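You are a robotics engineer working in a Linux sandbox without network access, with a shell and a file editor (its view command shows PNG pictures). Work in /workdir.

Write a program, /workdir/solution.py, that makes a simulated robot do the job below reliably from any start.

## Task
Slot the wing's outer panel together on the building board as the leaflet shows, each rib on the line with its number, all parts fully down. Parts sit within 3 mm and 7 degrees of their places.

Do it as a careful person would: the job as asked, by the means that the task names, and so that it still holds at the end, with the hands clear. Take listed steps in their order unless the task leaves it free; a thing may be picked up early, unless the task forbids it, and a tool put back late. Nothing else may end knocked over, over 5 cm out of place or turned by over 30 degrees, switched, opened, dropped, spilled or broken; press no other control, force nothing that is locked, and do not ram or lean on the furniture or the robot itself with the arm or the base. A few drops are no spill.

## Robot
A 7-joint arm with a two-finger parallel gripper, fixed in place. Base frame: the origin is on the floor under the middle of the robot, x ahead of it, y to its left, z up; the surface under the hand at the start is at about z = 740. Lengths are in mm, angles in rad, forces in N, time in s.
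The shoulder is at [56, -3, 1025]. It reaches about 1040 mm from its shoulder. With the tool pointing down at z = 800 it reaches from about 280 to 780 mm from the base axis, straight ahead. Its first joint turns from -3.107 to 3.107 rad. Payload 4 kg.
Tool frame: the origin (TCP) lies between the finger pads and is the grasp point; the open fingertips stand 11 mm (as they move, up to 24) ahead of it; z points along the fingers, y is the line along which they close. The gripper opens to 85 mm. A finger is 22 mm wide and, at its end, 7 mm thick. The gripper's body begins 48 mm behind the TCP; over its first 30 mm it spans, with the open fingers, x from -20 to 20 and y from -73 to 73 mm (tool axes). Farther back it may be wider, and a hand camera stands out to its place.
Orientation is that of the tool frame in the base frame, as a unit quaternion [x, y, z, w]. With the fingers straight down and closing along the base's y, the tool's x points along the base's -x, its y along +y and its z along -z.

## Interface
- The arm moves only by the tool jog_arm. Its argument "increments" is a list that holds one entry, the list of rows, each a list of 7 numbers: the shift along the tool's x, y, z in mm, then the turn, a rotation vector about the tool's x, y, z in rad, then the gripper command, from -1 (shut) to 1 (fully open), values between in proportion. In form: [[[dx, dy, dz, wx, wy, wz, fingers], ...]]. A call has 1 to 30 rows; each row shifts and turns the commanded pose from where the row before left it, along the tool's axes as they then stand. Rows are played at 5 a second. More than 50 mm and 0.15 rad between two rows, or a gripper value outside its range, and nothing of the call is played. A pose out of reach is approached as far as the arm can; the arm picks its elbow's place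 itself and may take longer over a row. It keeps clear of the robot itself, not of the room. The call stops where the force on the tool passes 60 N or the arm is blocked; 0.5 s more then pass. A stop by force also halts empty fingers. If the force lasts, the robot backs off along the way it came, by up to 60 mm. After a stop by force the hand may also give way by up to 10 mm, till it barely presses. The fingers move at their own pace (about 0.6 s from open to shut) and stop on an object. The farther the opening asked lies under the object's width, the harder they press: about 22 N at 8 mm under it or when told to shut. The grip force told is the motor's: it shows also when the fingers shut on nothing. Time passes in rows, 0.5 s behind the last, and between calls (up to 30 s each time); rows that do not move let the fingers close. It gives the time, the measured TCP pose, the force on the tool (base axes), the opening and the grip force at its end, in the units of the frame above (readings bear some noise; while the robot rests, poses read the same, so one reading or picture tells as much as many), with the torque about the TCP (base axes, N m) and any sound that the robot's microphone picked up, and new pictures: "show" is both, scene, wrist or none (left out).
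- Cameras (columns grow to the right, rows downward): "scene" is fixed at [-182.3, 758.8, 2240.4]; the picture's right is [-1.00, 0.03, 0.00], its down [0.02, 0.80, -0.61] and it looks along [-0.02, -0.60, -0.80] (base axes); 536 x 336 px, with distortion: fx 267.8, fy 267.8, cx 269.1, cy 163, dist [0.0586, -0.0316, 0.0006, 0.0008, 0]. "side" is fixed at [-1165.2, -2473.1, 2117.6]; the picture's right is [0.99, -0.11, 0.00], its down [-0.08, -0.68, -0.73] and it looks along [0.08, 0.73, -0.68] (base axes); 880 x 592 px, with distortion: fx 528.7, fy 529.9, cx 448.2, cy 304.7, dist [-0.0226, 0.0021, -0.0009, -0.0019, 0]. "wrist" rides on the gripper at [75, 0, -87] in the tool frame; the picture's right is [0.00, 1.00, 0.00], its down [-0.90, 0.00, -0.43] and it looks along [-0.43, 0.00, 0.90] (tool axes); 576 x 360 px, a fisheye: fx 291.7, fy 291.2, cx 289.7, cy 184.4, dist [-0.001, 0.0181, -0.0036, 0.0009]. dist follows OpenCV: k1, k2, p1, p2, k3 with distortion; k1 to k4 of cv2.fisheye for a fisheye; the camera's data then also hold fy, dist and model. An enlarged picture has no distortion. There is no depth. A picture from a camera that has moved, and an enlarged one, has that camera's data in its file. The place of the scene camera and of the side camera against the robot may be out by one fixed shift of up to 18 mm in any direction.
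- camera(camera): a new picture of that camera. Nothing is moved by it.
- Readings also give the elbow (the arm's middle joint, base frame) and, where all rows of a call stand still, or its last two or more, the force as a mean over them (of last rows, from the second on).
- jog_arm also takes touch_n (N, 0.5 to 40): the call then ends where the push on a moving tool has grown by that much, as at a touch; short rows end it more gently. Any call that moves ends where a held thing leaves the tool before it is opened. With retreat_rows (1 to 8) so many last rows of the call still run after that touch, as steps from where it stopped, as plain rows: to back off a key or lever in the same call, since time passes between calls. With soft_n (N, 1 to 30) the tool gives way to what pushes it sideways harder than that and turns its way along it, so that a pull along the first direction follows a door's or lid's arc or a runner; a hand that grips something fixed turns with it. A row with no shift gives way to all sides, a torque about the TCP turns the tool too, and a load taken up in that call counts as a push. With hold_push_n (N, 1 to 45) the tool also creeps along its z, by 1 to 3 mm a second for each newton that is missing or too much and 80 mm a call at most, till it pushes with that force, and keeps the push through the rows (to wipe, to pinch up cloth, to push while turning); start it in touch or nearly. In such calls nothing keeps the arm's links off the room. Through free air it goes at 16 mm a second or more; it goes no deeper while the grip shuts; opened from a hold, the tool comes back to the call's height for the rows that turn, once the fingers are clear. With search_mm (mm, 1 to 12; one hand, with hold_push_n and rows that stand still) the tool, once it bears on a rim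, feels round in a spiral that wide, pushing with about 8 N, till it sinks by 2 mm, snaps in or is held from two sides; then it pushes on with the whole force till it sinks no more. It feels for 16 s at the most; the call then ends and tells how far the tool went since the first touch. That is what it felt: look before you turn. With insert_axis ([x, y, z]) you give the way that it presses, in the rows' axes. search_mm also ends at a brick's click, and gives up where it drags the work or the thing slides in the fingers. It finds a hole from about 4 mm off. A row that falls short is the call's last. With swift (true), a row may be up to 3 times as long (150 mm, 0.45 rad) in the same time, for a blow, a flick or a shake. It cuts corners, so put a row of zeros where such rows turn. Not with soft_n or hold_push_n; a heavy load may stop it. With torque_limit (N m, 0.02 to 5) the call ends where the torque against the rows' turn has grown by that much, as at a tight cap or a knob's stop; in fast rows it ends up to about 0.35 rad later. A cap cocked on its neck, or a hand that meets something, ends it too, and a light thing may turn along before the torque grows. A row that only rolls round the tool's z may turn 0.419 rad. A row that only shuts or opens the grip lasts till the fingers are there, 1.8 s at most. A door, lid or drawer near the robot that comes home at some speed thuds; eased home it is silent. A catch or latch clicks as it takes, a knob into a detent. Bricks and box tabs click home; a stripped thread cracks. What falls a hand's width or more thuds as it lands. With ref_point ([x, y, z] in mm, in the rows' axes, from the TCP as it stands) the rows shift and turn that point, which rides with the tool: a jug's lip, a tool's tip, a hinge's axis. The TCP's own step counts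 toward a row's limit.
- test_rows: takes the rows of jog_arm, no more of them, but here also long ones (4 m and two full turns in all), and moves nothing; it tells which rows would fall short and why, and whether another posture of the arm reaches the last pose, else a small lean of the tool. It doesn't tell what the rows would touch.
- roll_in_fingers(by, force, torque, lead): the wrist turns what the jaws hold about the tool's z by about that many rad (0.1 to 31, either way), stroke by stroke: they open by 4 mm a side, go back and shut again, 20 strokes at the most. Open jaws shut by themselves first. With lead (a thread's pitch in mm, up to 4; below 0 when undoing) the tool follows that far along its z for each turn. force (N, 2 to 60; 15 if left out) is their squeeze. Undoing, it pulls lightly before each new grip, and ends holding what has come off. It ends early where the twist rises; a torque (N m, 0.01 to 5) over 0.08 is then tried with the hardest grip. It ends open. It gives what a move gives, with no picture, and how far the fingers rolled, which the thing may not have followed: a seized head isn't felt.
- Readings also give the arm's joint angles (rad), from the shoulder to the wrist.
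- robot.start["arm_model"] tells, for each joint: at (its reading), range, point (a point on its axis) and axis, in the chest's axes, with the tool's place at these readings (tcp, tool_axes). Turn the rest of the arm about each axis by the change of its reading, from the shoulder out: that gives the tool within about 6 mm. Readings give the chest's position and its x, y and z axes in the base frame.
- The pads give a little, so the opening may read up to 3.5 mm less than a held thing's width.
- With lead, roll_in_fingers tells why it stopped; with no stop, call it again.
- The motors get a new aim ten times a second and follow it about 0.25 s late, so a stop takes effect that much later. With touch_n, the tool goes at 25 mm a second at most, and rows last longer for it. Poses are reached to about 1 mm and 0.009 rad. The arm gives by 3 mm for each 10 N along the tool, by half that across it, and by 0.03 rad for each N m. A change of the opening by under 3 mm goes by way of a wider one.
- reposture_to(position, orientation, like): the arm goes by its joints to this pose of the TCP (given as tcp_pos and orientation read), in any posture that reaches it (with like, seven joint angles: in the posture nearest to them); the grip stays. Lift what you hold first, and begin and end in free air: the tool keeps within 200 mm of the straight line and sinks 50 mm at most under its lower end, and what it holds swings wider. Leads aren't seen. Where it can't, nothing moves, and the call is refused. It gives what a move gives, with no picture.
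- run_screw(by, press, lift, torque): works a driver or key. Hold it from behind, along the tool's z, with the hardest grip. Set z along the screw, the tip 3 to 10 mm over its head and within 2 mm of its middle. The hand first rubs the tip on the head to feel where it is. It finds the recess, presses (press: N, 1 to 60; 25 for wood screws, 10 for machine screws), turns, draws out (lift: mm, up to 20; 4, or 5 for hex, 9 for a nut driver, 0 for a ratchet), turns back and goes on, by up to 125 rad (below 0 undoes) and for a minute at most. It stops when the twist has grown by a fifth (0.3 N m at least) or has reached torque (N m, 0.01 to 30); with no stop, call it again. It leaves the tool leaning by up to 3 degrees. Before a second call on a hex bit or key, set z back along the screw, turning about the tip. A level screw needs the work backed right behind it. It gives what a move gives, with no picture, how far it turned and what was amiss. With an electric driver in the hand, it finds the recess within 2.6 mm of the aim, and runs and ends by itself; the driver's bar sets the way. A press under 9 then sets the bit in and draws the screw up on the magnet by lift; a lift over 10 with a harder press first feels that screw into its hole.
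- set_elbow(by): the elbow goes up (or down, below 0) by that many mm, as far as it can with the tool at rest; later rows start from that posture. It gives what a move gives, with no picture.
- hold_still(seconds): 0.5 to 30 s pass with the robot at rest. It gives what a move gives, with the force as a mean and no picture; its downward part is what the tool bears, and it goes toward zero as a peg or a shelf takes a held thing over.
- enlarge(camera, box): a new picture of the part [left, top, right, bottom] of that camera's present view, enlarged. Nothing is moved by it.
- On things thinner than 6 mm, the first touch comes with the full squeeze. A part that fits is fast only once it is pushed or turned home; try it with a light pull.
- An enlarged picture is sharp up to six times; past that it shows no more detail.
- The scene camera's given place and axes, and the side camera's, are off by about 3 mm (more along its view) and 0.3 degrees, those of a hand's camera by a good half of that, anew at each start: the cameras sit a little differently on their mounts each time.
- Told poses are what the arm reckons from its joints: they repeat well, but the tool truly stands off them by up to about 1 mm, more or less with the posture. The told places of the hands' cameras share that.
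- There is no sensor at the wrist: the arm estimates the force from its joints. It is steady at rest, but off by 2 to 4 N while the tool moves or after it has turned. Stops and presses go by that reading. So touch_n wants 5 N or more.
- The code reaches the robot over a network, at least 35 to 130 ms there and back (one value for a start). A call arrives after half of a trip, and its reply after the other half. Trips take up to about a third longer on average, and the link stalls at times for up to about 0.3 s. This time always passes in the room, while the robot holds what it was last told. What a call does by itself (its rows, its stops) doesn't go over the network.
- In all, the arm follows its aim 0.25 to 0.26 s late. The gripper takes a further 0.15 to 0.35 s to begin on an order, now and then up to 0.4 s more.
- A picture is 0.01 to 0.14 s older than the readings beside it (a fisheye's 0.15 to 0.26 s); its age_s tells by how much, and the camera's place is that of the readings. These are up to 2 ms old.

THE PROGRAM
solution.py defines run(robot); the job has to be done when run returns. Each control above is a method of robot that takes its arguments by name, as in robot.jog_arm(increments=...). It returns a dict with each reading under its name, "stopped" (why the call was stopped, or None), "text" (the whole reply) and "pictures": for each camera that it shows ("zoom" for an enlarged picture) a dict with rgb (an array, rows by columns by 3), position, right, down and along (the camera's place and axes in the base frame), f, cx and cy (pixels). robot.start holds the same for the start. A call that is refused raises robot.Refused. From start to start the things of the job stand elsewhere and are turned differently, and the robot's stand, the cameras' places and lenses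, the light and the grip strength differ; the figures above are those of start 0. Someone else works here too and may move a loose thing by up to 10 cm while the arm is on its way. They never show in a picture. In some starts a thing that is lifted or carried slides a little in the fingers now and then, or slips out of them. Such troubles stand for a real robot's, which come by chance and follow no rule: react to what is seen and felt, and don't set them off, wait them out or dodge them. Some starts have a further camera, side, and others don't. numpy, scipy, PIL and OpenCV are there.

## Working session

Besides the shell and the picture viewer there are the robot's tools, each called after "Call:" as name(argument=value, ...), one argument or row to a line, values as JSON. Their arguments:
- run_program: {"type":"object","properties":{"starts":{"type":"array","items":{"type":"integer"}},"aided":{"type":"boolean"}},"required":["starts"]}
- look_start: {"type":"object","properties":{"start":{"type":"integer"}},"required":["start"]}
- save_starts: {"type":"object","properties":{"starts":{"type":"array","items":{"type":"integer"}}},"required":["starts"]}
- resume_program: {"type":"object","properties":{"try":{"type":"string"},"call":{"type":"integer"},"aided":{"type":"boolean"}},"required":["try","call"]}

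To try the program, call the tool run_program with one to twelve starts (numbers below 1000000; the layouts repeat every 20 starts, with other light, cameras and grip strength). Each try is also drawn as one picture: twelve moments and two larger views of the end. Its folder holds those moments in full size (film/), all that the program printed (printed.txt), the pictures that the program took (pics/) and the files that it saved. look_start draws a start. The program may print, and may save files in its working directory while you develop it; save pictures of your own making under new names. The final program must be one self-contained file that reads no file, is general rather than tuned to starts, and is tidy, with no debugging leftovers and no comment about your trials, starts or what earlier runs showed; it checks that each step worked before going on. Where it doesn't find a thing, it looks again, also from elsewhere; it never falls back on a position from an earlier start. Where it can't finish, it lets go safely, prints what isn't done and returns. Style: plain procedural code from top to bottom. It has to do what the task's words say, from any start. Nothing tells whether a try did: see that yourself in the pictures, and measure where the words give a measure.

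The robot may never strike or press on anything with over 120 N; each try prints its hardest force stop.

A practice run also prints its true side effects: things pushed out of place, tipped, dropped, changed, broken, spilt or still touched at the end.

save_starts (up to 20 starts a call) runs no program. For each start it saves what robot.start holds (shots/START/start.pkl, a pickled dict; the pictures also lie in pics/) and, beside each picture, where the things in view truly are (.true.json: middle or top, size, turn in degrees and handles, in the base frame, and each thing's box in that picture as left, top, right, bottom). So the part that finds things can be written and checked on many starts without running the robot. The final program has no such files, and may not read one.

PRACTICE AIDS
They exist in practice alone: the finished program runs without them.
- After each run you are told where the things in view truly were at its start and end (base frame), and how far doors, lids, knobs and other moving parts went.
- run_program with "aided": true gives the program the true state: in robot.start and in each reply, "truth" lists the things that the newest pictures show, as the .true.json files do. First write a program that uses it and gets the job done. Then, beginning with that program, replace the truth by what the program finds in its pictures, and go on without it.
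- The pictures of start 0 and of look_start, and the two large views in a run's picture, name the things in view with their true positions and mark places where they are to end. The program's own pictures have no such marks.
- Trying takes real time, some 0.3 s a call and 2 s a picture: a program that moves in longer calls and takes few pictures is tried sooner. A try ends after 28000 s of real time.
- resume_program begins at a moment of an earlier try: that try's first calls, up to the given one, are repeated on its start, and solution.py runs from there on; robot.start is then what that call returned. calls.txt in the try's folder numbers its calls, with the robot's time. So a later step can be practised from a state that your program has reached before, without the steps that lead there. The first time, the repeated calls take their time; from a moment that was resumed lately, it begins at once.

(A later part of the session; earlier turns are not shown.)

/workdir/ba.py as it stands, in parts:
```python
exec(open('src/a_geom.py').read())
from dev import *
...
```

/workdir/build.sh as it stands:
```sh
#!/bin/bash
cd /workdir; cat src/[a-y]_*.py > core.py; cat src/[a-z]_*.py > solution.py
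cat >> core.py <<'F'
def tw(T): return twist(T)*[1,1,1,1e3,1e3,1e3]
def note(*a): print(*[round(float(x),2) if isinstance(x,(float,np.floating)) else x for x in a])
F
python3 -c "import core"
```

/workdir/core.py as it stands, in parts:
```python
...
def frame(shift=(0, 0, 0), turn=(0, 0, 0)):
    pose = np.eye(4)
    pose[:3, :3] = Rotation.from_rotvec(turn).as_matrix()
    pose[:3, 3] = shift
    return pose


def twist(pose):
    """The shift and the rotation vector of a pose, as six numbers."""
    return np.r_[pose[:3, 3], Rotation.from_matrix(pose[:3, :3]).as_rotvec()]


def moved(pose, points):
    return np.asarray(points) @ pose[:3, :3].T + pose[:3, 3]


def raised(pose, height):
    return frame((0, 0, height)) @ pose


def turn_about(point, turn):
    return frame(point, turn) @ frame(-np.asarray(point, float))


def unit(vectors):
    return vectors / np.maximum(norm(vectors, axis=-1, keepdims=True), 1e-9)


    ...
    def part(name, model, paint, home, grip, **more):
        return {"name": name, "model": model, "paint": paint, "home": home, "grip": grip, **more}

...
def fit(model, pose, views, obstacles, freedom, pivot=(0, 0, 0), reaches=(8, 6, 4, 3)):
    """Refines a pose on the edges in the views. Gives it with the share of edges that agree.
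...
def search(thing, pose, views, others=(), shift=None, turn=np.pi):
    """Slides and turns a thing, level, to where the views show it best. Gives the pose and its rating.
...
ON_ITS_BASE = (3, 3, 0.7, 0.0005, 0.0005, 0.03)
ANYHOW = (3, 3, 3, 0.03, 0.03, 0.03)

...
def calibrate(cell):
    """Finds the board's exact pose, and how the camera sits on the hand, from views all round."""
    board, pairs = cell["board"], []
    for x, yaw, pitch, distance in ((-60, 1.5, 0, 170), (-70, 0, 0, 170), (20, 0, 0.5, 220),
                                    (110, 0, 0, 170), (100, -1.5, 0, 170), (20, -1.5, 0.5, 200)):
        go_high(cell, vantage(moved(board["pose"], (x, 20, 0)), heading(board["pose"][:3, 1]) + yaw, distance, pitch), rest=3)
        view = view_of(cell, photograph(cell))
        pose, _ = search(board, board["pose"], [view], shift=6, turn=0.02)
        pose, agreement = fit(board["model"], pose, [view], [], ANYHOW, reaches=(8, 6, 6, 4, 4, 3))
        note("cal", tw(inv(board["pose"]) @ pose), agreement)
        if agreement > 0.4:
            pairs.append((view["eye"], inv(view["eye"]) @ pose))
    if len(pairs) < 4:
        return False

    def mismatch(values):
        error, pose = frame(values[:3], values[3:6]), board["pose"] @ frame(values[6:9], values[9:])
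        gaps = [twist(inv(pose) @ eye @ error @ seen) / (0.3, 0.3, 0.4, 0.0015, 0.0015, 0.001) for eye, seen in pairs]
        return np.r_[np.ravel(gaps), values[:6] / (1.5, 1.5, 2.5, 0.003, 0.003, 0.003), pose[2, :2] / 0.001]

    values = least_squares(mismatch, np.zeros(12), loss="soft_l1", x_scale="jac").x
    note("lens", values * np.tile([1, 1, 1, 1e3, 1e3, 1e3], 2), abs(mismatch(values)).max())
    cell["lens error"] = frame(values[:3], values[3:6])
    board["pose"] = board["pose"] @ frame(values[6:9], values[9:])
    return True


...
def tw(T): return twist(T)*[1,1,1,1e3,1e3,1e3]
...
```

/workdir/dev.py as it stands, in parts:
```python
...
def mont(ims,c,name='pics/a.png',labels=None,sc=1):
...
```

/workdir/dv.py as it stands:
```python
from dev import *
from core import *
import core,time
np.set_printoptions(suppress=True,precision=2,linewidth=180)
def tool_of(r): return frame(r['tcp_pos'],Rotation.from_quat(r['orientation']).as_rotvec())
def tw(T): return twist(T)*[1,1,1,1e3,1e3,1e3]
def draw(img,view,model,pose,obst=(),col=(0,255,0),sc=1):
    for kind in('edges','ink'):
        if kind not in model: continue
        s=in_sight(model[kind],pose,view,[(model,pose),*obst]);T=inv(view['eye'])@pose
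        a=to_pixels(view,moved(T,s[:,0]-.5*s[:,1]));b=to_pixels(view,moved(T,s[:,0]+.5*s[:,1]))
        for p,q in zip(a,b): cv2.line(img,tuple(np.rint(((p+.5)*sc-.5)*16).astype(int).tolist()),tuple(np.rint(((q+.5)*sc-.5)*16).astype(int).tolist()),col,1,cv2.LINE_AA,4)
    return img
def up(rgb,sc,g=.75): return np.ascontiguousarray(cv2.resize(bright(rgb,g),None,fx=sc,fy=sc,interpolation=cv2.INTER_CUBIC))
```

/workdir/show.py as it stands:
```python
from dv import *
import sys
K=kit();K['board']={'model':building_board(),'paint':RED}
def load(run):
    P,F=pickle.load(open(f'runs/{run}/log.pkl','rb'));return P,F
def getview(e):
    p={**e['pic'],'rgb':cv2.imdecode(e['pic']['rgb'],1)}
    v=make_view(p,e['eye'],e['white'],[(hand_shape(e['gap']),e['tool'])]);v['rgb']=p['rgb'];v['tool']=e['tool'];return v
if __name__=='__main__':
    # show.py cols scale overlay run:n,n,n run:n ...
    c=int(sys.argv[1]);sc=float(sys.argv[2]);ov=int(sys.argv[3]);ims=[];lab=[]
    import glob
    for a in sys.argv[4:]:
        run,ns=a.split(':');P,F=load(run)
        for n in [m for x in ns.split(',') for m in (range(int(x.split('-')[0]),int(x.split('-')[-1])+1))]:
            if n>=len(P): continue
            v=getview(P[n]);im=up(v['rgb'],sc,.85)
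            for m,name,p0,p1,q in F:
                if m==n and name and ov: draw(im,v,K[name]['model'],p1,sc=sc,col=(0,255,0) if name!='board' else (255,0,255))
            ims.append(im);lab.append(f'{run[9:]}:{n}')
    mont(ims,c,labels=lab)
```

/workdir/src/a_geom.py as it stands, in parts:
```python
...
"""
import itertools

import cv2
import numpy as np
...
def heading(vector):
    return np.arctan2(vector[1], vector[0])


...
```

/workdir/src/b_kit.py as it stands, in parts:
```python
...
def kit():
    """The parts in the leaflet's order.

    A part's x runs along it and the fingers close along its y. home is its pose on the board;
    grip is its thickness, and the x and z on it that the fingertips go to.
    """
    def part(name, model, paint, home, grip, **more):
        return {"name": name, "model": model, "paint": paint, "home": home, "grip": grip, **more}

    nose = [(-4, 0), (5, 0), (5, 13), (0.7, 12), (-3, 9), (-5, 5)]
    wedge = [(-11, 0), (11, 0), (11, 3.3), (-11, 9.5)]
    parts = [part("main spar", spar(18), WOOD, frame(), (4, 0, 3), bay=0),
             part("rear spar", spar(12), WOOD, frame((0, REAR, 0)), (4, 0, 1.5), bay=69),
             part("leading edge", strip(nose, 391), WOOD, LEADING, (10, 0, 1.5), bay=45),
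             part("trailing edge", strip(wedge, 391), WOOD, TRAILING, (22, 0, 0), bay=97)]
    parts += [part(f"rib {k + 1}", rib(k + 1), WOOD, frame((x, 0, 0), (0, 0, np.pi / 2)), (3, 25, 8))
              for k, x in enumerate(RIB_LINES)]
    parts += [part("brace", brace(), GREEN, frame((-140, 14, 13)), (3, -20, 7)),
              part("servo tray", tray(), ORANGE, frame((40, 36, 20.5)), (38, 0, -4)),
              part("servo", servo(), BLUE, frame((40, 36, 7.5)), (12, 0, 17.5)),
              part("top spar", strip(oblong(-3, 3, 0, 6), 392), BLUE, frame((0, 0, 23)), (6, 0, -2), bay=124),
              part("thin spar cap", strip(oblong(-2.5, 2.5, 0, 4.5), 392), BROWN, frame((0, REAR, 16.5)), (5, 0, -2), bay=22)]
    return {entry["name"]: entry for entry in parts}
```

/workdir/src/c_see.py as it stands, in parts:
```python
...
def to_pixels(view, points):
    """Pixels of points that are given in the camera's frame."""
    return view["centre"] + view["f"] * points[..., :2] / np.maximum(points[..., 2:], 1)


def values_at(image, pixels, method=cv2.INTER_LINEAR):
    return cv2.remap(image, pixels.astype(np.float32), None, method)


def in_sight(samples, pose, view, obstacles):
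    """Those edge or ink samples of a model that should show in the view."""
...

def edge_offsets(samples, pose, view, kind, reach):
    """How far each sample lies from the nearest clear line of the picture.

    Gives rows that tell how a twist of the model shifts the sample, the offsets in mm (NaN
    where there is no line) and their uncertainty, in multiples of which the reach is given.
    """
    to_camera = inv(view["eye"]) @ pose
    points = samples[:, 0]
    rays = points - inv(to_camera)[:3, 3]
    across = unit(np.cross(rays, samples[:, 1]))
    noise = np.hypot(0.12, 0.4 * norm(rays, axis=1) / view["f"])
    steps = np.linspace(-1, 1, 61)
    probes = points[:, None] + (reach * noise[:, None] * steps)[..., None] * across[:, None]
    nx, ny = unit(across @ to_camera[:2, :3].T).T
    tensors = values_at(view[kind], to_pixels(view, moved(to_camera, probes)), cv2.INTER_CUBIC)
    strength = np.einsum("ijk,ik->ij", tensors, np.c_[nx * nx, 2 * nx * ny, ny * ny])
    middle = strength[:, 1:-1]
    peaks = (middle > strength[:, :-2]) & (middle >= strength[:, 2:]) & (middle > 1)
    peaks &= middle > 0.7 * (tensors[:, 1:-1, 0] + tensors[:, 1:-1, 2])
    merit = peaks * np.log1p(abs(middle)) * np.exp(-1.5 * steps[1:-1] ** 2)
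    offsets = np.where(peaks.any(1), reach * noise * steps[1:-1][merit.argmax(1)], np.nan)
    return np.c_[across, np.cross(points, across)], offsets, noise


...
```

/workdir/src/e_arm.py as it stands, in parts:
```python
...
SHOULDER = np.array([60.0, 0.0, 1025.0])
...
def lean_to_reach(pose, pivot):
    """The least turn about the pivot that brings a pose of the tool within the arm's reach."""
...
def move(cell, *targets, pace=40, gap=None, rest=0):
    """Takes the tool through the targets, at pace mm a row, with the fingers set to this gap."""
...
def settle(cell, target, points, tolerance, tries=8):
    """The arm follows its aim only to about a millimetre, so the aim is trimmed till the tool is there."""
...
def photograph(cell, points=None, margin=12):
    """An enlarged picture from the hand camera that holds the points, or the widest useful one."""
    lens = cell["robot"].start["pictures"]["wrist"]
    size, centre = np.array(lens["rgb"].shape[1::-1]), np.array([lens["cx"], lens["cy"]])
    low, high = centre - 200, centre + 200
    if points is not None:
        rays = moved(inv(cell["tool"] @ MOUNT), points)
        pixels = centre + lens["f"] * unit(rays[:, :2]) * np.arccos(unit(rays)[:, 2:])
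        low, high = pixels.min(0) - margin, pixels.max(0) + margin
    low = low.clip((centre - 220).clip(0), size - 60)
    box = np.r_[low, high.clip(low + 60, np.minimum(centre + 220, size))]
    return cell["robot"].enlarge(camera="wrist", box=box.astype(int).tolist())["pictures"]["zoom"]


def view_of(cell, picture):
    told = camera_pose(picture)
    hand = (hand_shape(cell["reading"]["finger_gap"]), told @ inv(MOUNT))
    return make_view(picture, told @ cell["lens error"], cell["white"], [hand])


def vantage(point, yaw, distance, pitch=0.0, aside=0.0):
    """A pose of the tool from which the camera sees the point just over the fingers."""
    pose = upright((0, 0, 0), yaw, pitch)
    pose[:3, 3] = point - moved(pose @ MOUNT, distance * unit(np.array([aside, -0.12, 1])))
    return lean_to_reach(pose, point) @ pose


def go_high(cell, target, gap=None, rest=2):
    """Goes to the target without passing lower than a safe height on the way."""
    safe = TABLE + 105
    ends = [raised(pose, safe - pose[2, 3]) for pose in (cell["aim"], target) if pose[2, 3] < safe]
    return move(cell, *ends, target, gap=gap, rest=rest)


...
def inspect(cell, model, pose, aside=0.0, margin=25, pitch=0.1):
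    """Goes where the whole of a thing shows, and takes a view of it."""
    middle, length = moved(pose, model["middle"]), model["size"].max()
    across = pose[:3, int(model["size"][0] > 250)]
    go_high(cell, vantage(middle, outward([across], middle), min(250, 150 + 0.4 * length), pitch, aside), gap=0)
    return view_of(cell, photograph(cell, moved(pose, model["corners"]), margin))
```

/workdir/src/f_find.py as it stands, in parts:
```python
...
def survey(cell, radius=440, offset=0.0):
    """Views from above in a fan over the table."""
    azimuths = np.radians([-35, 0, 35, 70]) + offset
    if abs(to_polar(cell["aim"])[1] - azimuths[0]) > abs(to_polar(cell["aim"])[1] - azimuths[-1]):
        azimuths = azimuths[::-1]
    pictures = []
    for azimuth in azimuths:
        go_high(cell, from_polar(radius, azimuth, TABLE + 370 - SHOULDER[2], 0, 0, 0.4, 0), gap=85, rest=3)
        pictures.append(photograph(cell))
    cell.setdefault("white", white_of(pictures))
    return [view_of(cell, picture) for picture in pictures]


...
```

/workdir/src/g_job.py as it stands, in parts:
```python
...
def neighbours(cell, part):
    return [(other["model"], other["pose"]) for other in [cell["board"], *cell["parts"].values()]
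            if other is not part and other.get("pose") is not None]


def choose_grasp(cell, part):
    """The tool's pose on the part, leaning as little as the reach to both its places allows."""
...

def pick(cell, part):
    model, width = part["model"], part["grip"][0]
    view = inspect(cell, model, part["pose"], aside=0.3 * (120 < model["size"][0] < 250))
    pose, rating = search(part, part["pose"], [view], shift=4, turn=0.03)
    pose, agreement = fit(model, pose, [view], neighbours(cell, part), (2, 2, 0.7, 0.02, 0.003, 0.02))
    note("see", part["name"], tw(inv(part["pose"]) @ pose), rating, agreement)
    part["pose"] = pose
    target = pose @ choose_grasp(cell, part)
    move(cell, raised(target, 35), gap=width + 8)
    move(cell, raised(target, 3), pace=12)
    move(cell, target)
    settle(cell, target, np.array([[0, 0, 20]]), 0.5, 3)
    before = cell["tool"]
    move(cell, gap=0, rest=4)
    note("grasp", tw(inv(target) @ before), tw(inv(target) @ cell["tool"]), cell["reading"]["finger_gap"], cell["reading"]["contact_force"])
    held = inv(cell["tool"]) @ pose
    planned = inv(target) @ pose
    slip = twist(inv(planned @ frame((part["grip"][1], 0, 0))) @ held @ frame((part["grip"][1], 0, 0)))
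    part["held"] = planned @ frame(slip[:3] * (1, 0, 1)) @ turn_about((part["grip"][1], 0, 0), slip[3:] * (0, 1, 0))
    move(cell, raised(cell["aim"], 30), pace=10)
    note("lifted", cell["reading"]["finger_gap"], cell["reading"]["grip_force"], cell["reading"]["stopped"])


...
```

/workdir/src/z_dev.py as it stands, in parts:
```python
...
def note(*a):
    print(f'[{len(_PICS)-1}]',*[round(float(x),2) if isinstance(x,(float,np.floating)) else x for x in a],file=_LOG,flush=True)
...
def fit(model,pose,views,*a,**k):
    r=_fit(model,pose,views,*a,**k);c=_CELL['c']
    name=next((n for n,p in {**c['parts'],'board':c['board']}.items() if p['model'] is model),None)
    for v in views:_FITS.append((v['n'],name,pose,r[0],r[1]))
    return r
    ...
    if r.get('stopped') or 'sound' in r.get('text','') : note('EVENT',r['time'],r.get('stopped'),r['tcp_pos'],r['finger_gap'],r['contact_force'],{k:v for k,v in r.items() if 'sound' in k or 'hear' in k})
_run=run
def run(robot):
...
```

View /workdir/pics/a.png

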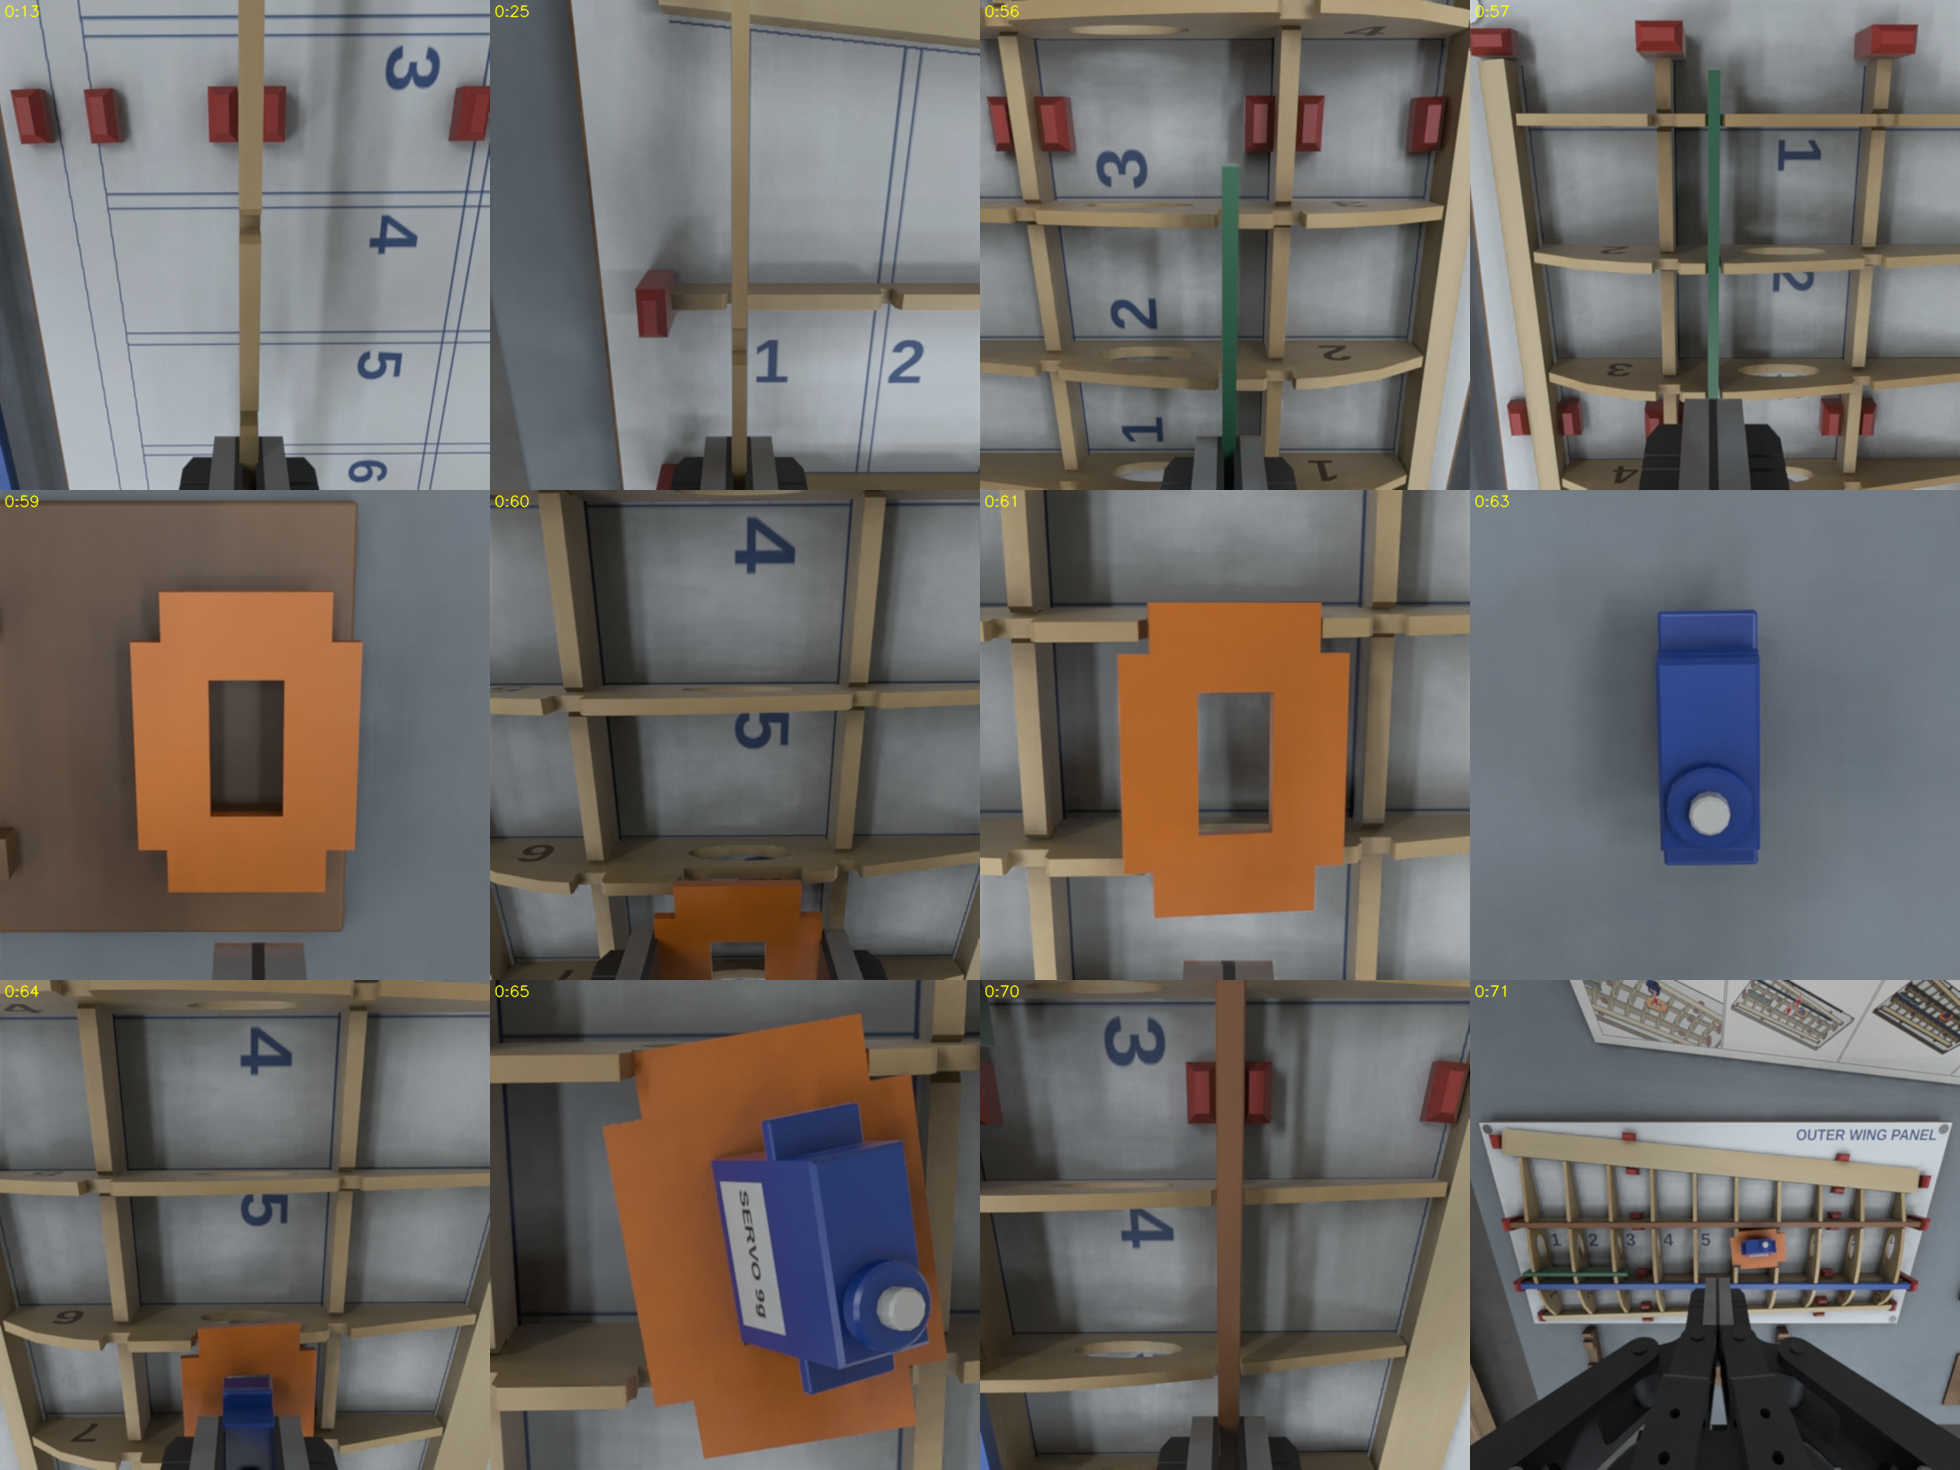

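```bash
cd /workdir && cat > v7.py <<'E'
from show import *
P,F=load('009_start0');ims=[]
B=P[60]['poses']['board'];print(twist(B))
for n in(59,60,61):
    v=getview(P[n]);im=up(v['rgb'],1.6)
    T=[f[3] for f in F if f[0]==n and f[1]=='servo tray'][0]
    if n==61:
        best=max((fit(K['servo tray']['model'],search(K['servo tray'],raised(T,h),[v],shift=6,turn=.1)[0],[v],[],(3,3,3,.1,.1,.1),reaches=(12,8,8,6,4,3)) for h in(0,2,4)),key=lambda r:r[1]);T=best[0];print(best[1])
    draw(im,v,K['servo tray']['model'],T,sc=1.6)
    if n>59:
        print('tray',tw(inv(B@K['servo tray']['home'])@T))
        for r in('rib 5','rib 6','rib 7'):
            Q,q=fit(K[r]['model'],B@K[r]['home'],[v],[(K['servo tray']['model'],T)],(1,1,.3,.03,.003,.01));print(r,tw(inv(B@K[r]['home'])@Q),q)
            draw(im,v,K[r]['model'],B@K[r]['home'],[(K['servo tray']['model'],T)],col=(255,0,255),sc=1.6)
    ims.append(im)
v=getview(P[41]);ims.append(draw(up(v['rgb'],1.6),v,K['rib 6']['model'],[f[3] for f in F if f[0]==41][0],sc=1.6))
mont(ims,2)
E
python3 v7.py
```

```text
[508.62  73.69 755.23  -0.    -0.    -1.57]
tray [ 1.48 -0.65 10.59  0.59 -1.9  -3.04]
rib 5 [ 0.74 -0.13 -0.06  1.81  0.2  -1.01] 0.8620689655172413
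rib 6 [ 0.7  -0.04 -0.08  2.05  0.31  0.4 ] 0.8143712574850299
rib 7 [ 0.56 -0.36 -0.06 21.53  0.87 11.89] 0.9473684210526315
0.898989898989899
tray [   1.96    0.44    4.48 -136.76  -81.46   -6.86]
rib 5 [ 0.  0.  0.  0. -0. -0.] 0.0
rib 6 [ 0.3   0.15  0.02  7.91 -0.22  0.29] 0.7471264367816092
rib 7 [ 0.61  0.53 -0.09  1.97  0.38  0.16] 0.7204301075268817
```

View /workdir/pics/a.png

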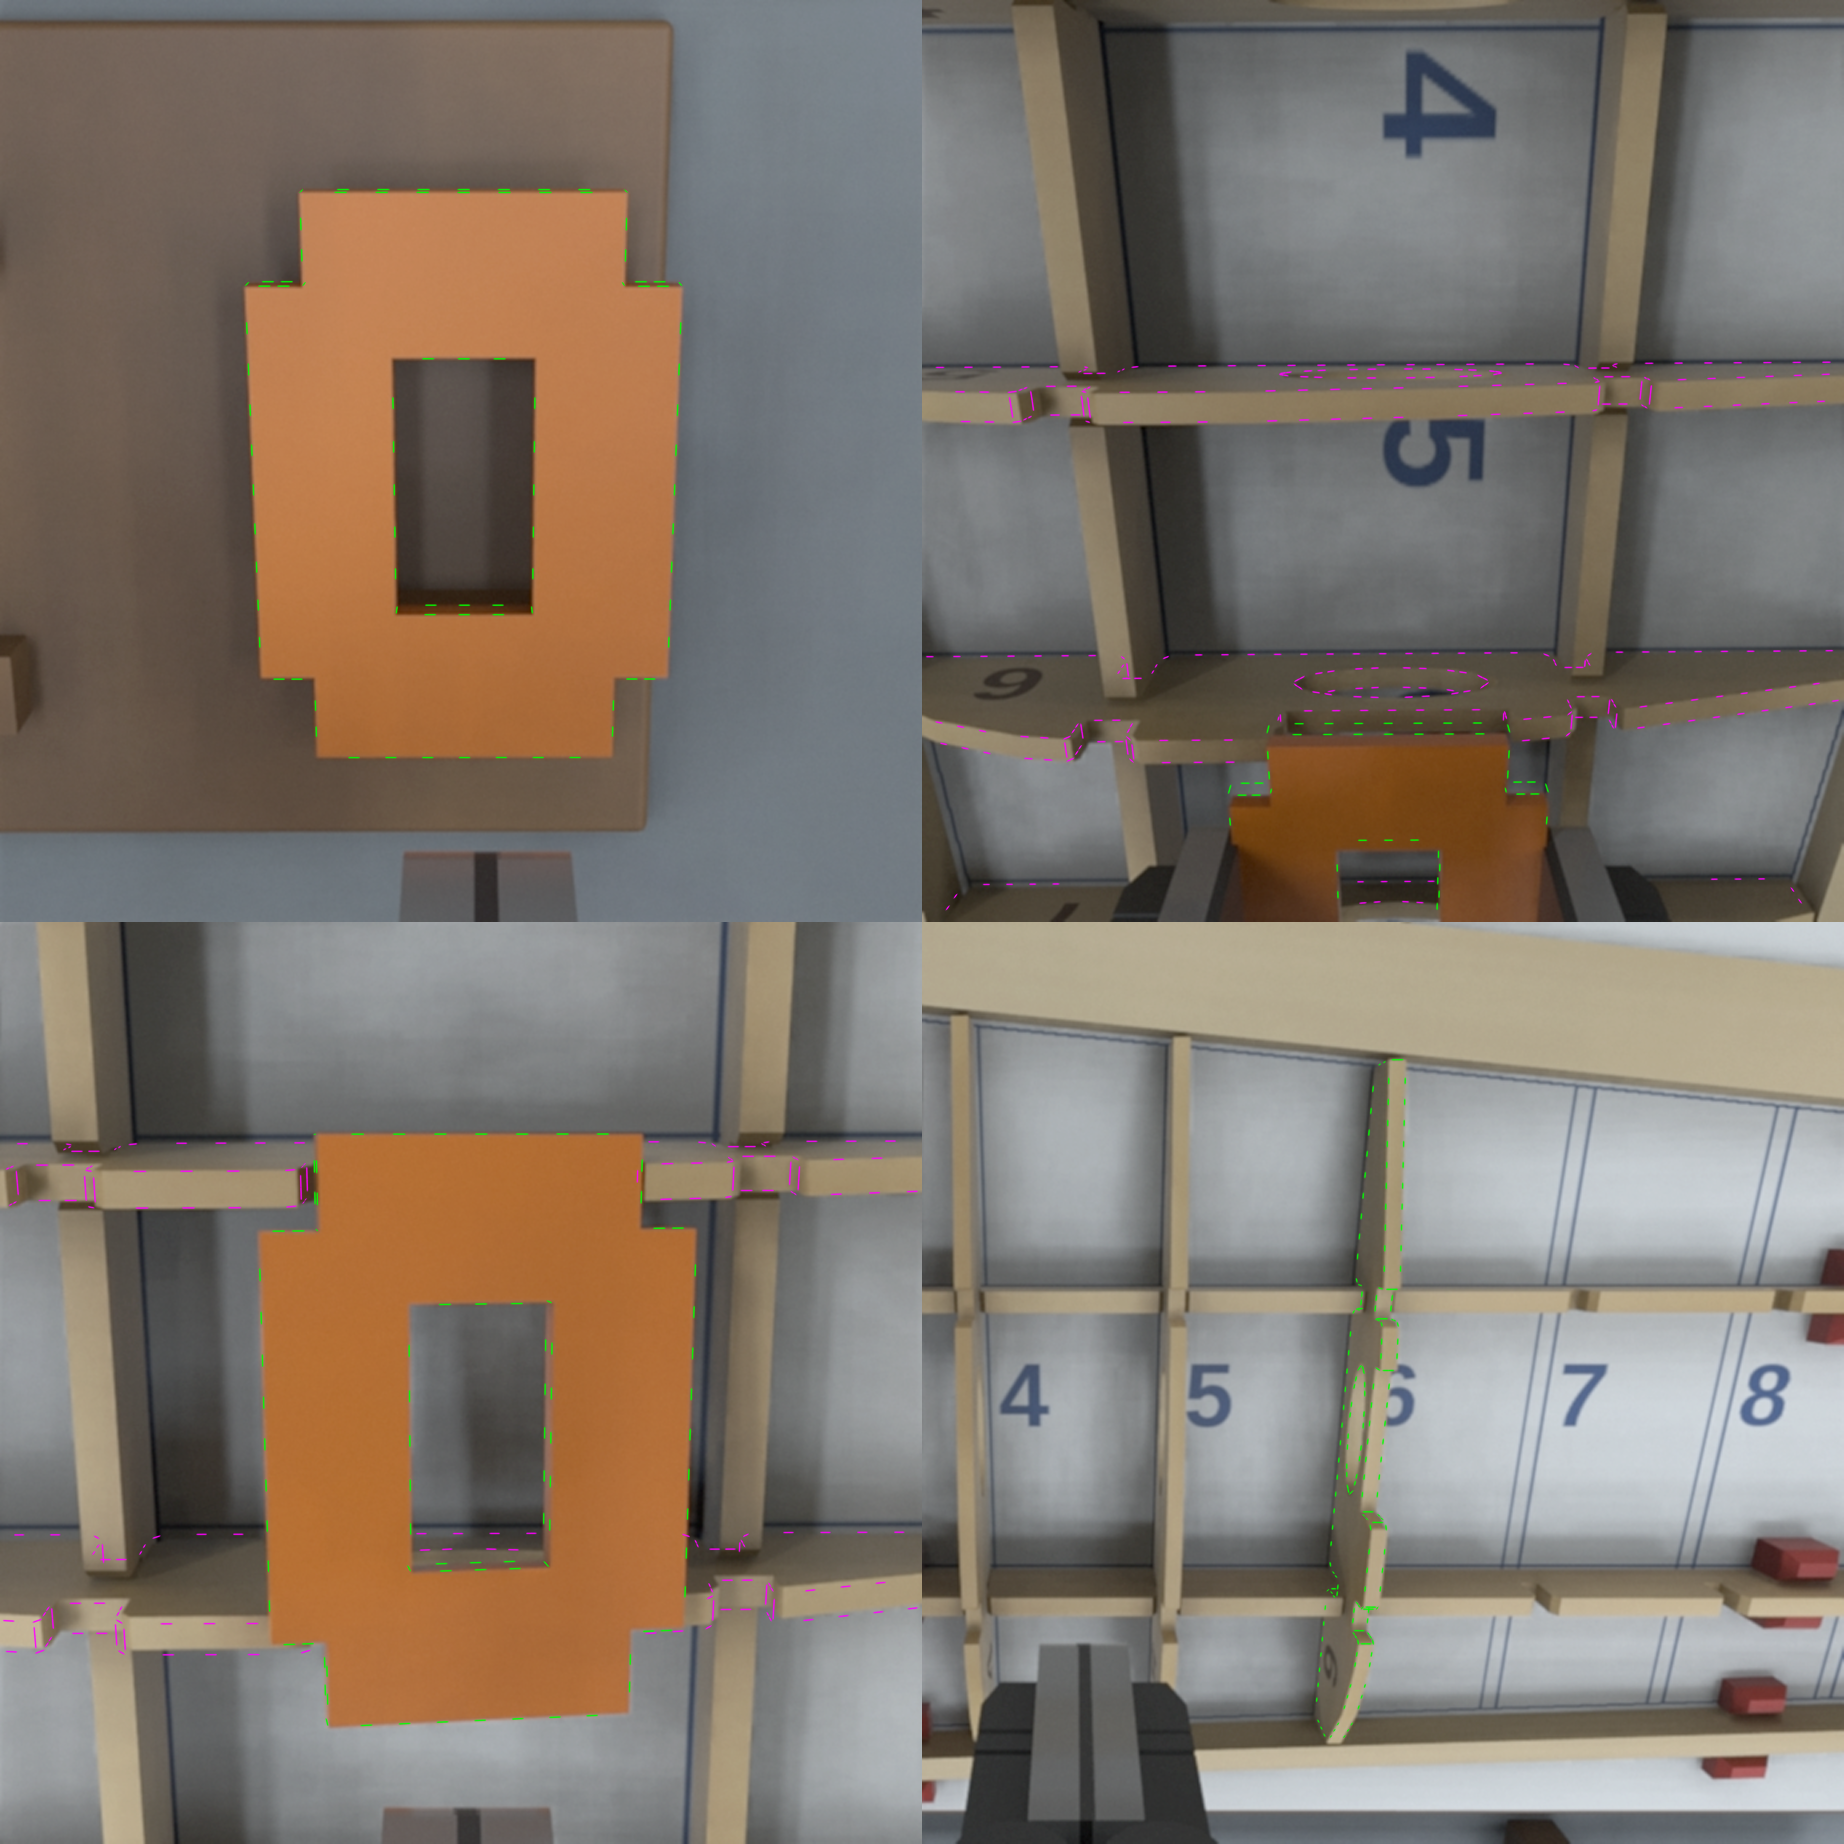

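```bash
cd /workdir && python3 - <<'E'
s=open('src/c_see.py').read()
a=s.index("def edge_offsets")
s=s[:a]+'''def lines_near(samples, pose, view, kind, freedom, pivot):
    """The clearest lines of the picture that run alongside each sample, as far off as the freedom allows.

    Gives rows that tell how a twist about the pivot shifts each sample, the lines' offsets,
    both in multiples of the measuring noise, and how clear each line is, from 0 to 1.
    """
    to_camera = inv(view["eye"]) @ pose
    points = samples[:, 0]
    rays = points - inv(to_camera)[:3, 3]
    across = unit(np.cross(rays, samples[:, 1]))
    rows = np.c_[across, np.cross(points - pivot, across)]
    noise = np.hypot(0.12, 0.4 * norm(rays, axis=1, keepdims=True) / view["f"])
    steps = (2.5 * norm(rows * freedom, axis=1, keepdims=True).clip(0, 4) + 4 * noise) * np.linspace(-1, 1, 121)
    pixels = to_pixels(view, moved(to_camera, points[:, None] + steps[..., None] * across[:, None]))
    tensors = values_at(view[kind], pixels, cv2.INTER_CUBIC)
    nx, ny = unit(across @ to_camera[:2, :3].T).T
    strength = np.einsum("ijk,ik->ij", tensors, np.c_[nx * nx, 2 * nx * ny, ny * ny])
    peaks = (strength == cv2.dilate(strength, np.ones((1, 7)))) & (strength > 0.7 * (tensors[..., 0] + tensors[..., 2]))
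    peaks[:, [0, -1]] = False
    clarity = peaks * (1 - 1 / np.sqrt(strength.clip(1)))
    best = np.argsort(-clarity, axis=1)[:, :6]
    return rows / noise, np.take_along_axis(steps / noise, best, 1), np.take_along_axis(clarity, best, 1)


def best_twist(rows, offsets, clarity, trials, freedom, so_far):
    """Draws each trial twist to the lines nearest to it. Gives the best, and the share of samples on a line."""
    prior = np.diag((1 + len(rows) / 100) / np.square(freedom))
    telling = ((rows @ inv(rows.T @ rows + prior)) * rows).sum(1)
    telling = (telling / telling.mean()).clip(0.5, 4)
    for scale in (4, 3, 2, 2, 1.5, 1.2, 1.2):
        misses = offsets - (trials @ rows.T)[..., None]
        pulls = clarity / (1 + (misses / scale) ** 2)
        miss, pull = np.take_along_axis(misses, pulls.argmax(2)[..., None], 2)[..., 0], pulls.max(2)
        weighted = rows.T * (telling * pull / (1 + (miss / scale) ** 2))[:, None]
        drive = weighted @ miss[..., None] - ((so_far + trials) @ prior)[..., None]
        trials = trials + np.linalg.solve(weighted @ rows + prior, drive)[..., 0]
    best = np.argmax(pull @ telling - 0.7 * (so_far + trials) ** 2 @ prior.diagonal())
    return trials[best], float(np.average((abs(miss[best]) < 2) & (pull[best] > 0), weights=telling))


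def fit(model, pose, view, obstacles, freedom, pivot=None):
    """Refines a pose on the edges in a view. Gives it with the share of the edges that agree.

    freedom is the pose's uncertainty along and about the model's axes through the pivot.
    """
    pivot = model["middle"] if pivot is None else pivot
    start, change = pose, np.zeros(6)
    for count, width in ((150, 1.0), (20, 0.2), (1, 0.0)):
        shown = [(in_sight(model[kind], pose, view, [(model, pose), *obstacles]), kind)
                 for kind in ("edges", "ink") if kind in model]
        found = [lines_near(samples, pose, view, kind, width * np.array(freedom), pivot)
                 for samples, kind in shown if len(samples) > 5]
        if not found:
            return start, 0.0
        trials = np.random.default_rng(0).normal(size=(count, 6)) * freedom * np.linspace(0, 1.5 * width, count)[:, None]
        step, agreement = best_twist(*map(np.concatenate, zip(*found)), trials, freedom, change)
        change += step
        pose = start @ frame(change[:3]) @ turn_about(pivot, change[3:])
    return pose, agreement
'''
open('src/c_see.py','w').write(s)
import re
for f in('f_find','g_job'):
    s=open(f'src/{f}.py').read()
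    s='\n'.join(l.replace('[view]','view') if ' fit(' in l else l for l in s.split('\n')).replace(", reaches=(8, 6, 6, 4, 4, 3)","")
    s=s.replace("ANYHOW = (3, 3, 3, 0.03, 0.03, 0.03)","ANYHOW = (2, 2, 3, 0.01, 0.01, 0.01)")
    open(f'src/{f}.py','w').write(s)
s=open('src/z_dev.py').read()
s=s.replace("for v in views:_FITS.append((v['n']","_FITS.append((views['n']")
open('src/z_dev.py','w').write(s)
E
./build.sh; cat > v8.py <<'E'
from show import *
P,F=load('009_start0')
B=P[60]['poses']['board']
for n,name,p0,p1,q in F:
    if not name: continue
    v=getview(P[n]);part=K[name];t=time.time()
    if n<10: T,a=fit(part['model'],p0,v,[],ANYHOW);print(n,tw(inv(B)@T),round(a,2),round(time.time()-t,1))
    elif name!='board' and P[n]['gap']>1 and P[n]['gap']<60:
        w,x,z=part['grip']
        T,a=fit(part['model'],p0,v,[],(2.5,.3,1,.01,.015,.005),(x,0,z));print(n,name,tw(inv(p0)@T),round(a,2),round(time.time()-t,1))
    elif name!='board' and norm(twist(inv(B@part['home'])@p0))<.01:
        ob=[(K[k]['model'],p) for k,p in P[n]['poses'].items() if p is not None and k!=name]
        T,a=fit(part['model'],p0,v,ob,(1.5,1,2,.02,.02,.01));print('          check',n,name,tw(inv(p0)@T),round(a,2),round(time.time()-t,1))
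E
python3 v8.py
```

```text
4 [-0.27  0.56 -0.58 -1.58 -0.99  0.54] 0.83 0.3
5 [ 0.53  0.37 -0.8  -0.01  1.72  0.53] 0.84 0.2
6 [ 0.09  0.51 -0.89  0.22  2.72  1.86] 0.78 0.4
7 [ 0.22 -0.2  -0.8  -8.59  1.8   0.9 ] 0.8 0.3
8 [ 0.3  -0.4  -1.04  1.94 -0.54  0.35] 0.84 0.4
9 [ 0.78 -0.16 -0.55  2.45  0.23  1.81] 0.79 0.4
13 main spar [-0.48  0.23 -0.46 -1.36  7.48 -2.72] 0.86 0.0
          check 14 main spar [ 0.13  1.2  -0.32 26.45 -2.93  2.27] 0.57 0.2
16 rear spar [ 0.23  0.15  0.33 -2.37  2.43 -3.05] 0.78 0.0
          check 17 rear spar [-0.79  0.51 -0.48 -0.65 -3.34  0.96] 0.49 0.1
19 leading edge [ 0.    0.12 -0.4   2.44 -0.45 -3.14] 1.0 0.0
          check 20 leading edge [ 0.02  0.15  0.53 -0.33 -1.2   0.31] 0.8 0.1
22 trailing edge [ 0.    0.24  0.03 -1.31  0.37  3.1 ] 1.0 0.0
          check 23 trailing edge [ -0.05  -0.12   0.28 -13.83  -0.4   -0.77] 0.93 0.1
25 rib 1 [ 0.98 -0.11  0.35  5.9  -3.42 -1.72] 0.84 0.0
          check 26 rib 1 [ 0.51 -0.66 -0.01  3.65  0.88 -2.6 ] 0.83 0.1
28 rib 2 [ 0.89 -0.26  0.2   2.54 -1.65 -1.08] 0.68 0.0
          check 29 rib 2 [-1.03 -0.2   0.39 -1.08 -2.15 -6.54] 0.72 0.1
31 rib 3 [0.5  0.05 0.22 8.87 9.71 2.83] 0.77 0.0
          check 32 rib 3 [ -0.11  -1.07   0.43 -10.44   1.89   1.84] 0.87 0.1
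34 rib 4 [ 0.6  -0.23  0.41  1.46  6.07 -1.95] 0.96 0.0
          check 35 rib 4 [-0.6   0.29 -0.15 -0.71 -3.01 -0.74] 0.85 0.0
37 rib 5 [ 0.69 -0.08  0.11  4.13  6.74 -3.15] 0.89 0.0
          check 38 rib 5 [ -0.59  -0.19  -0.05 -12.14  -8.92   1.64] 0.8 0.0
40 rib 6 [ 0.91 -0.22  0.27  1.9  -0.95 -1.83] 0.9 0.0
          check 41 rib 6 [ -0.38  -0.07  -0.04 -11.44  -0.68  -0.88] 0.83 0.1
43 rib 7 [ 1.01 -0.1   0.23  3.59 -5.42 -2.68] 0.9 0.0
          check 44 rib 7 [ -0.23  -0.56  -0.08   6.93 -11.61   7.68] 0.81 0.0
46 rib 8 [ 0.74 -0.04  0.42  3.87  7.11 -3.59] 0.99 0.0
          check 47 rib 8 [-0.08 -0.52 -0.32 -2.55 -6.4   5.14] 0.86 0.0
49 rib 9 [ 1.01 -0.07  0.7   4.39 -6.3  -3.01] 1.0 0.0
          check 50 rib 9 [-0.35 -0.44 -0.42  0.7  -5.46  0.89] 0.82 0.0
52 rib 10 [ 1.07 -0.06  0.81  3.88  3.45 -3.39] 0.9 0.0
          check 53 rib 10 [-0.52 -0.79 -0.85  2.3   0.22  5.9 ] 0.89 0.0
56 brace [-1.09 -0.29  0.14  3.13 -1.55 -1.78] 1.0 0.0
          check 57 brace [ 0.24  0.05  0.91  0.1   0.6  -2.45] 1.0 0.0
60 servo tray [ 1.65  0.12  0.15 -2.32 -3.27  3.08] 0.97 0.0
          check 61 servo tray [  1.99   0.58   2.5   -1.83 -26.87   0.35] 0.69 0.0
64 servo [-0.36 -0.02  0.18 -6.15  3.53 -0.38] 0.95 0.0
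          check 65 servo [ 0.52 -0.13 -0.17 -0.16  2.6   0.41] 0.13 0.0
67 top spar [-0.    0.22 -0.25 -1.98 -1.48 -1.82] 0.97 0.0
          check 68 top spar [-0.01 -0.29 -0.43 -7.84  0.53 -1.41] 0.69 0.1
70 thin spar cap [-0.01  0.25 -0.45 -1.82 -5.85 -1.26] 0.96 0.0
          check 71 thin spar cap [-0.03 -0.46 -0.48 -8.2   1.86  1.59] 0.75 0.1
```

```bash
cd /workdir && python3 - <<'E'
s=open('src/a_geom.py').read()
s=s.replace("import itertools\n","import itertools\nimport time\n")
open('src/a_geom.py','w').write(s)
s=open('src/e_arm.py').read()
s=s.replace('''    return cell["robot"].enlarge(''','''    time.sleep(0.6)  # a picture is older than its readings, so the arm must have been at rest a while
    return cell["robot"].enlarge(''').replace("gap=None, rest=2):","gap=None, rest=1):")
open('src/e_arm.py','w').write(s)
s=open('src/f_find.py').read().replace(", rest=3","")
open('src/f_find.py','w').write(s)
s=open('src/b_kit.py').read().replace("(4, 0, 1.5)","(4, 0, 2.5)")
open('src/b_kit.py','w').write(s)
s=open('src/g_job.py').read()
a=s.index("def pick");
s=s[:a]+'''def holding(cell, part):
    return cell["reading"]["finger_gap"] > 0.6 * part["grip"][0]


def pick(cell, part):
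    model, width = part["model"], part["grip"][0]
    view = inspect(cell, model, part["pose"], aside=0.3 * (120 < model["size"][0] < 250))
    pose, rating = search(part, part["pose"], [view], shift=8, turn=0.03)
    pose, agreement = fit(model, pose, view, neighbours(cell, part), (1.5, 1, 0.5, 0.01, 0.002, 0.02))
    note("see", part["name"], tw(inv(part["pose"]) @ pose), rating, agreement)
    if rating < 0.3 or agreement < 0.4:
        trouble(cell, part, "not seen")
        return False
    part["pose"] = pose
    target = pose @ choose_grasp(cell, part)
    move(cell, raised(target, 35), gap=width + 6)
    move(cell, target, pace=8, rest=1)
    settle(cell, target, np.array([[0, 0, 20]]), 0.5, 3)
    before = cell["tool"]
    move(cell, gap=0, rest=3)
    note("grasp", tw(inv(target) @ before), tw(inv(target) @ cell["tool"]), cell["reading"]["finger_gap"], cell["reading"]["contact_force"])
    held = inv(cell["tool"]) @ pose
    planned = inv(target) @ pose
    slip = twist(inv(planned @ frame((part["grip"][1], 0, 0))) @ held @ frame((part["grip"][1], 0, 0)))
    part["held"] = planned @ frame(slip[:3] * (1, 0, 1)) @ turn_about((part["grip"][1], 0, 0), slip[3:] * (0, 1, 0))
    move(cell, raised(cell["aim"], 30), pace=10)
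    note("lifted", cell["reading"]["finger_gap"], cell["reading"]["grip_force"], cell["reading"]["stopped"])
    if not holding(cell, part):
        trouble(cell, part, "lost in lift")
    return holding(cell, part)


def height_over(cell, target):
    return cell["tool"][2, 3] - target[2, 3]


def lower(cell, aim):
    """Steps down towards the aim till the arm lags behind, which means that it bears on something."""
    while True:
        level = max(height_over(cell, aim) - 4.5, -3.5)
        free = move(cell, raised(aim, level), pace=5)
        if not free or height_over(cell, aim) - level > 2.2 or level == -3.5:
            note(" down", level, tw(inv(aim) @ cell["tool"]), cell["reading"]["contact_force"])
            return height_over(cell, aim)


def seat(cell, target):
    """Lowers the held part, and feels about for the way in where it meets something."""
    height = lower(cell, target)
    for nudge in ((1, 0, 0), (0, 1, 0), (-1, 0, 0), (0, -1, 0), (1.8, 0.6, 0), (-1.8, -0.6, 0), (-0.6, 1.8, 0), (0.6, -1.8, 0)):
        if height < 1.2:
            break
        move(cell, raised(target, height + 2), raised(target @ frame(nudge), height + 2))
        height = lower(cell, target @ frame(nudge))
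        if height > 1.2:
            move(cell, raised(target @ frame(-1.5 * np.array(nudge)), height - 2), pace=1.2)
            height = lower(cell, target)
    return height


def place(cell, part):
    board, model = cell["board"], part["model"]
    width, x, z = part["grip"]
    hover = part["hover"]
    target = board["pose"] @ part["home"] @ inv(part["held"])
    lean = lean_to_reach(raised(target, hover), moved(board["pose"] @ part["home"], (x, -width / 2, 0)))
    go_high(cell, raised(lean @ target, hover))
    note("carried", cell["reading"]["finger_gap"], cell["reading"]["stopped"])
    if not holding(cell, part):
        return trouble(cell, part, "lost in carry")
    sight = min(95, model["size"][0] / 2 + 25)
    view = view_of(cell, photograph(cell, moved(cell["tool"], [(-10, -35, 25), (-10, 35, 25), (sight, 0, 25)])))
    tool = view["screens"][0][1]
    pose, agreement = fit(model, tool @ part["held"], view, [], (2.5, 0.3, 1, 0.01, 0.01, 0.005), (x, 0, z))
    note("held", part["name"], tw(inv(tool @ part["held"]) @ pose), agreement)
    part["held"] = inv(tool) @ pose
    around = neighbours(cell, part)[1:] + [(model, pose)]
    site, agreement = fit(board["model"], board["pose"], view, around, (0.5, 0.5, 0.3, 0.001, 0.001, 0.002), moved(part["home"], (x, 0, 0)))
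    note("site", tw(inv(board["pose"] @ part["home"]) @ site @ part["home"]), agreement)
    target = lean @ site @ part["home"] @ inv(part["held"])
    height = seat(cell, target)
    note("seated", part["name"], height)
    move(cell, raised(target, height - 0.5))
    move(cell, gap=width + 6, rest=3)
    move(cell, raised(cell["aim"], 30), pace=15)
    home = board["pose"] @ part["home"]
    view = inspect(cell, model, home, aside=0.3 * (120 < model["size"][0] < 250))
    part["pose"], agreement = fit(model, home, view, neighbours(cell, part), (1.5, 1, 2, 0.02, 0.02, 0.01))
    note("check", part["name"], tw(inv(home) @ part["pose"]), agreement, cell["reading"]["time"])


'''+s[s.index("def run"):].replace('''        pick(cell, part)
        place(cell, part)''','''        if pick(cell, part):
            place(cell, part)''')
open('src/g_job.py','w').write(s)
s=open('src/z_dev.py').read()
s=s.replace("_run=run",'''def trouble(cell,part,why):
    note('TROUBLE',part['name'],why,cell['reading']['time'],cell['reading']['tcp_pos'],twist(part['pose']),repr(cell['reading']['text'][:600]))
    p=cell['tool'][:3,3].copy();p[2]=760
    go_high(cell,vantage(p,heading(p-SHOULDER),330,.35),gap=85);view_of(cell,photograph(cell))
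    r=cell['robot'].camera(camera='scene')
    note('TRUTH',[(t['name'],t['centre'],t['yaw'],t['tilt']) for t in r.get('truth',[])])
_run=run''')
open('src/z_dev.py','w').write(s)
E
./build.sh
```

```text
(no output)
```

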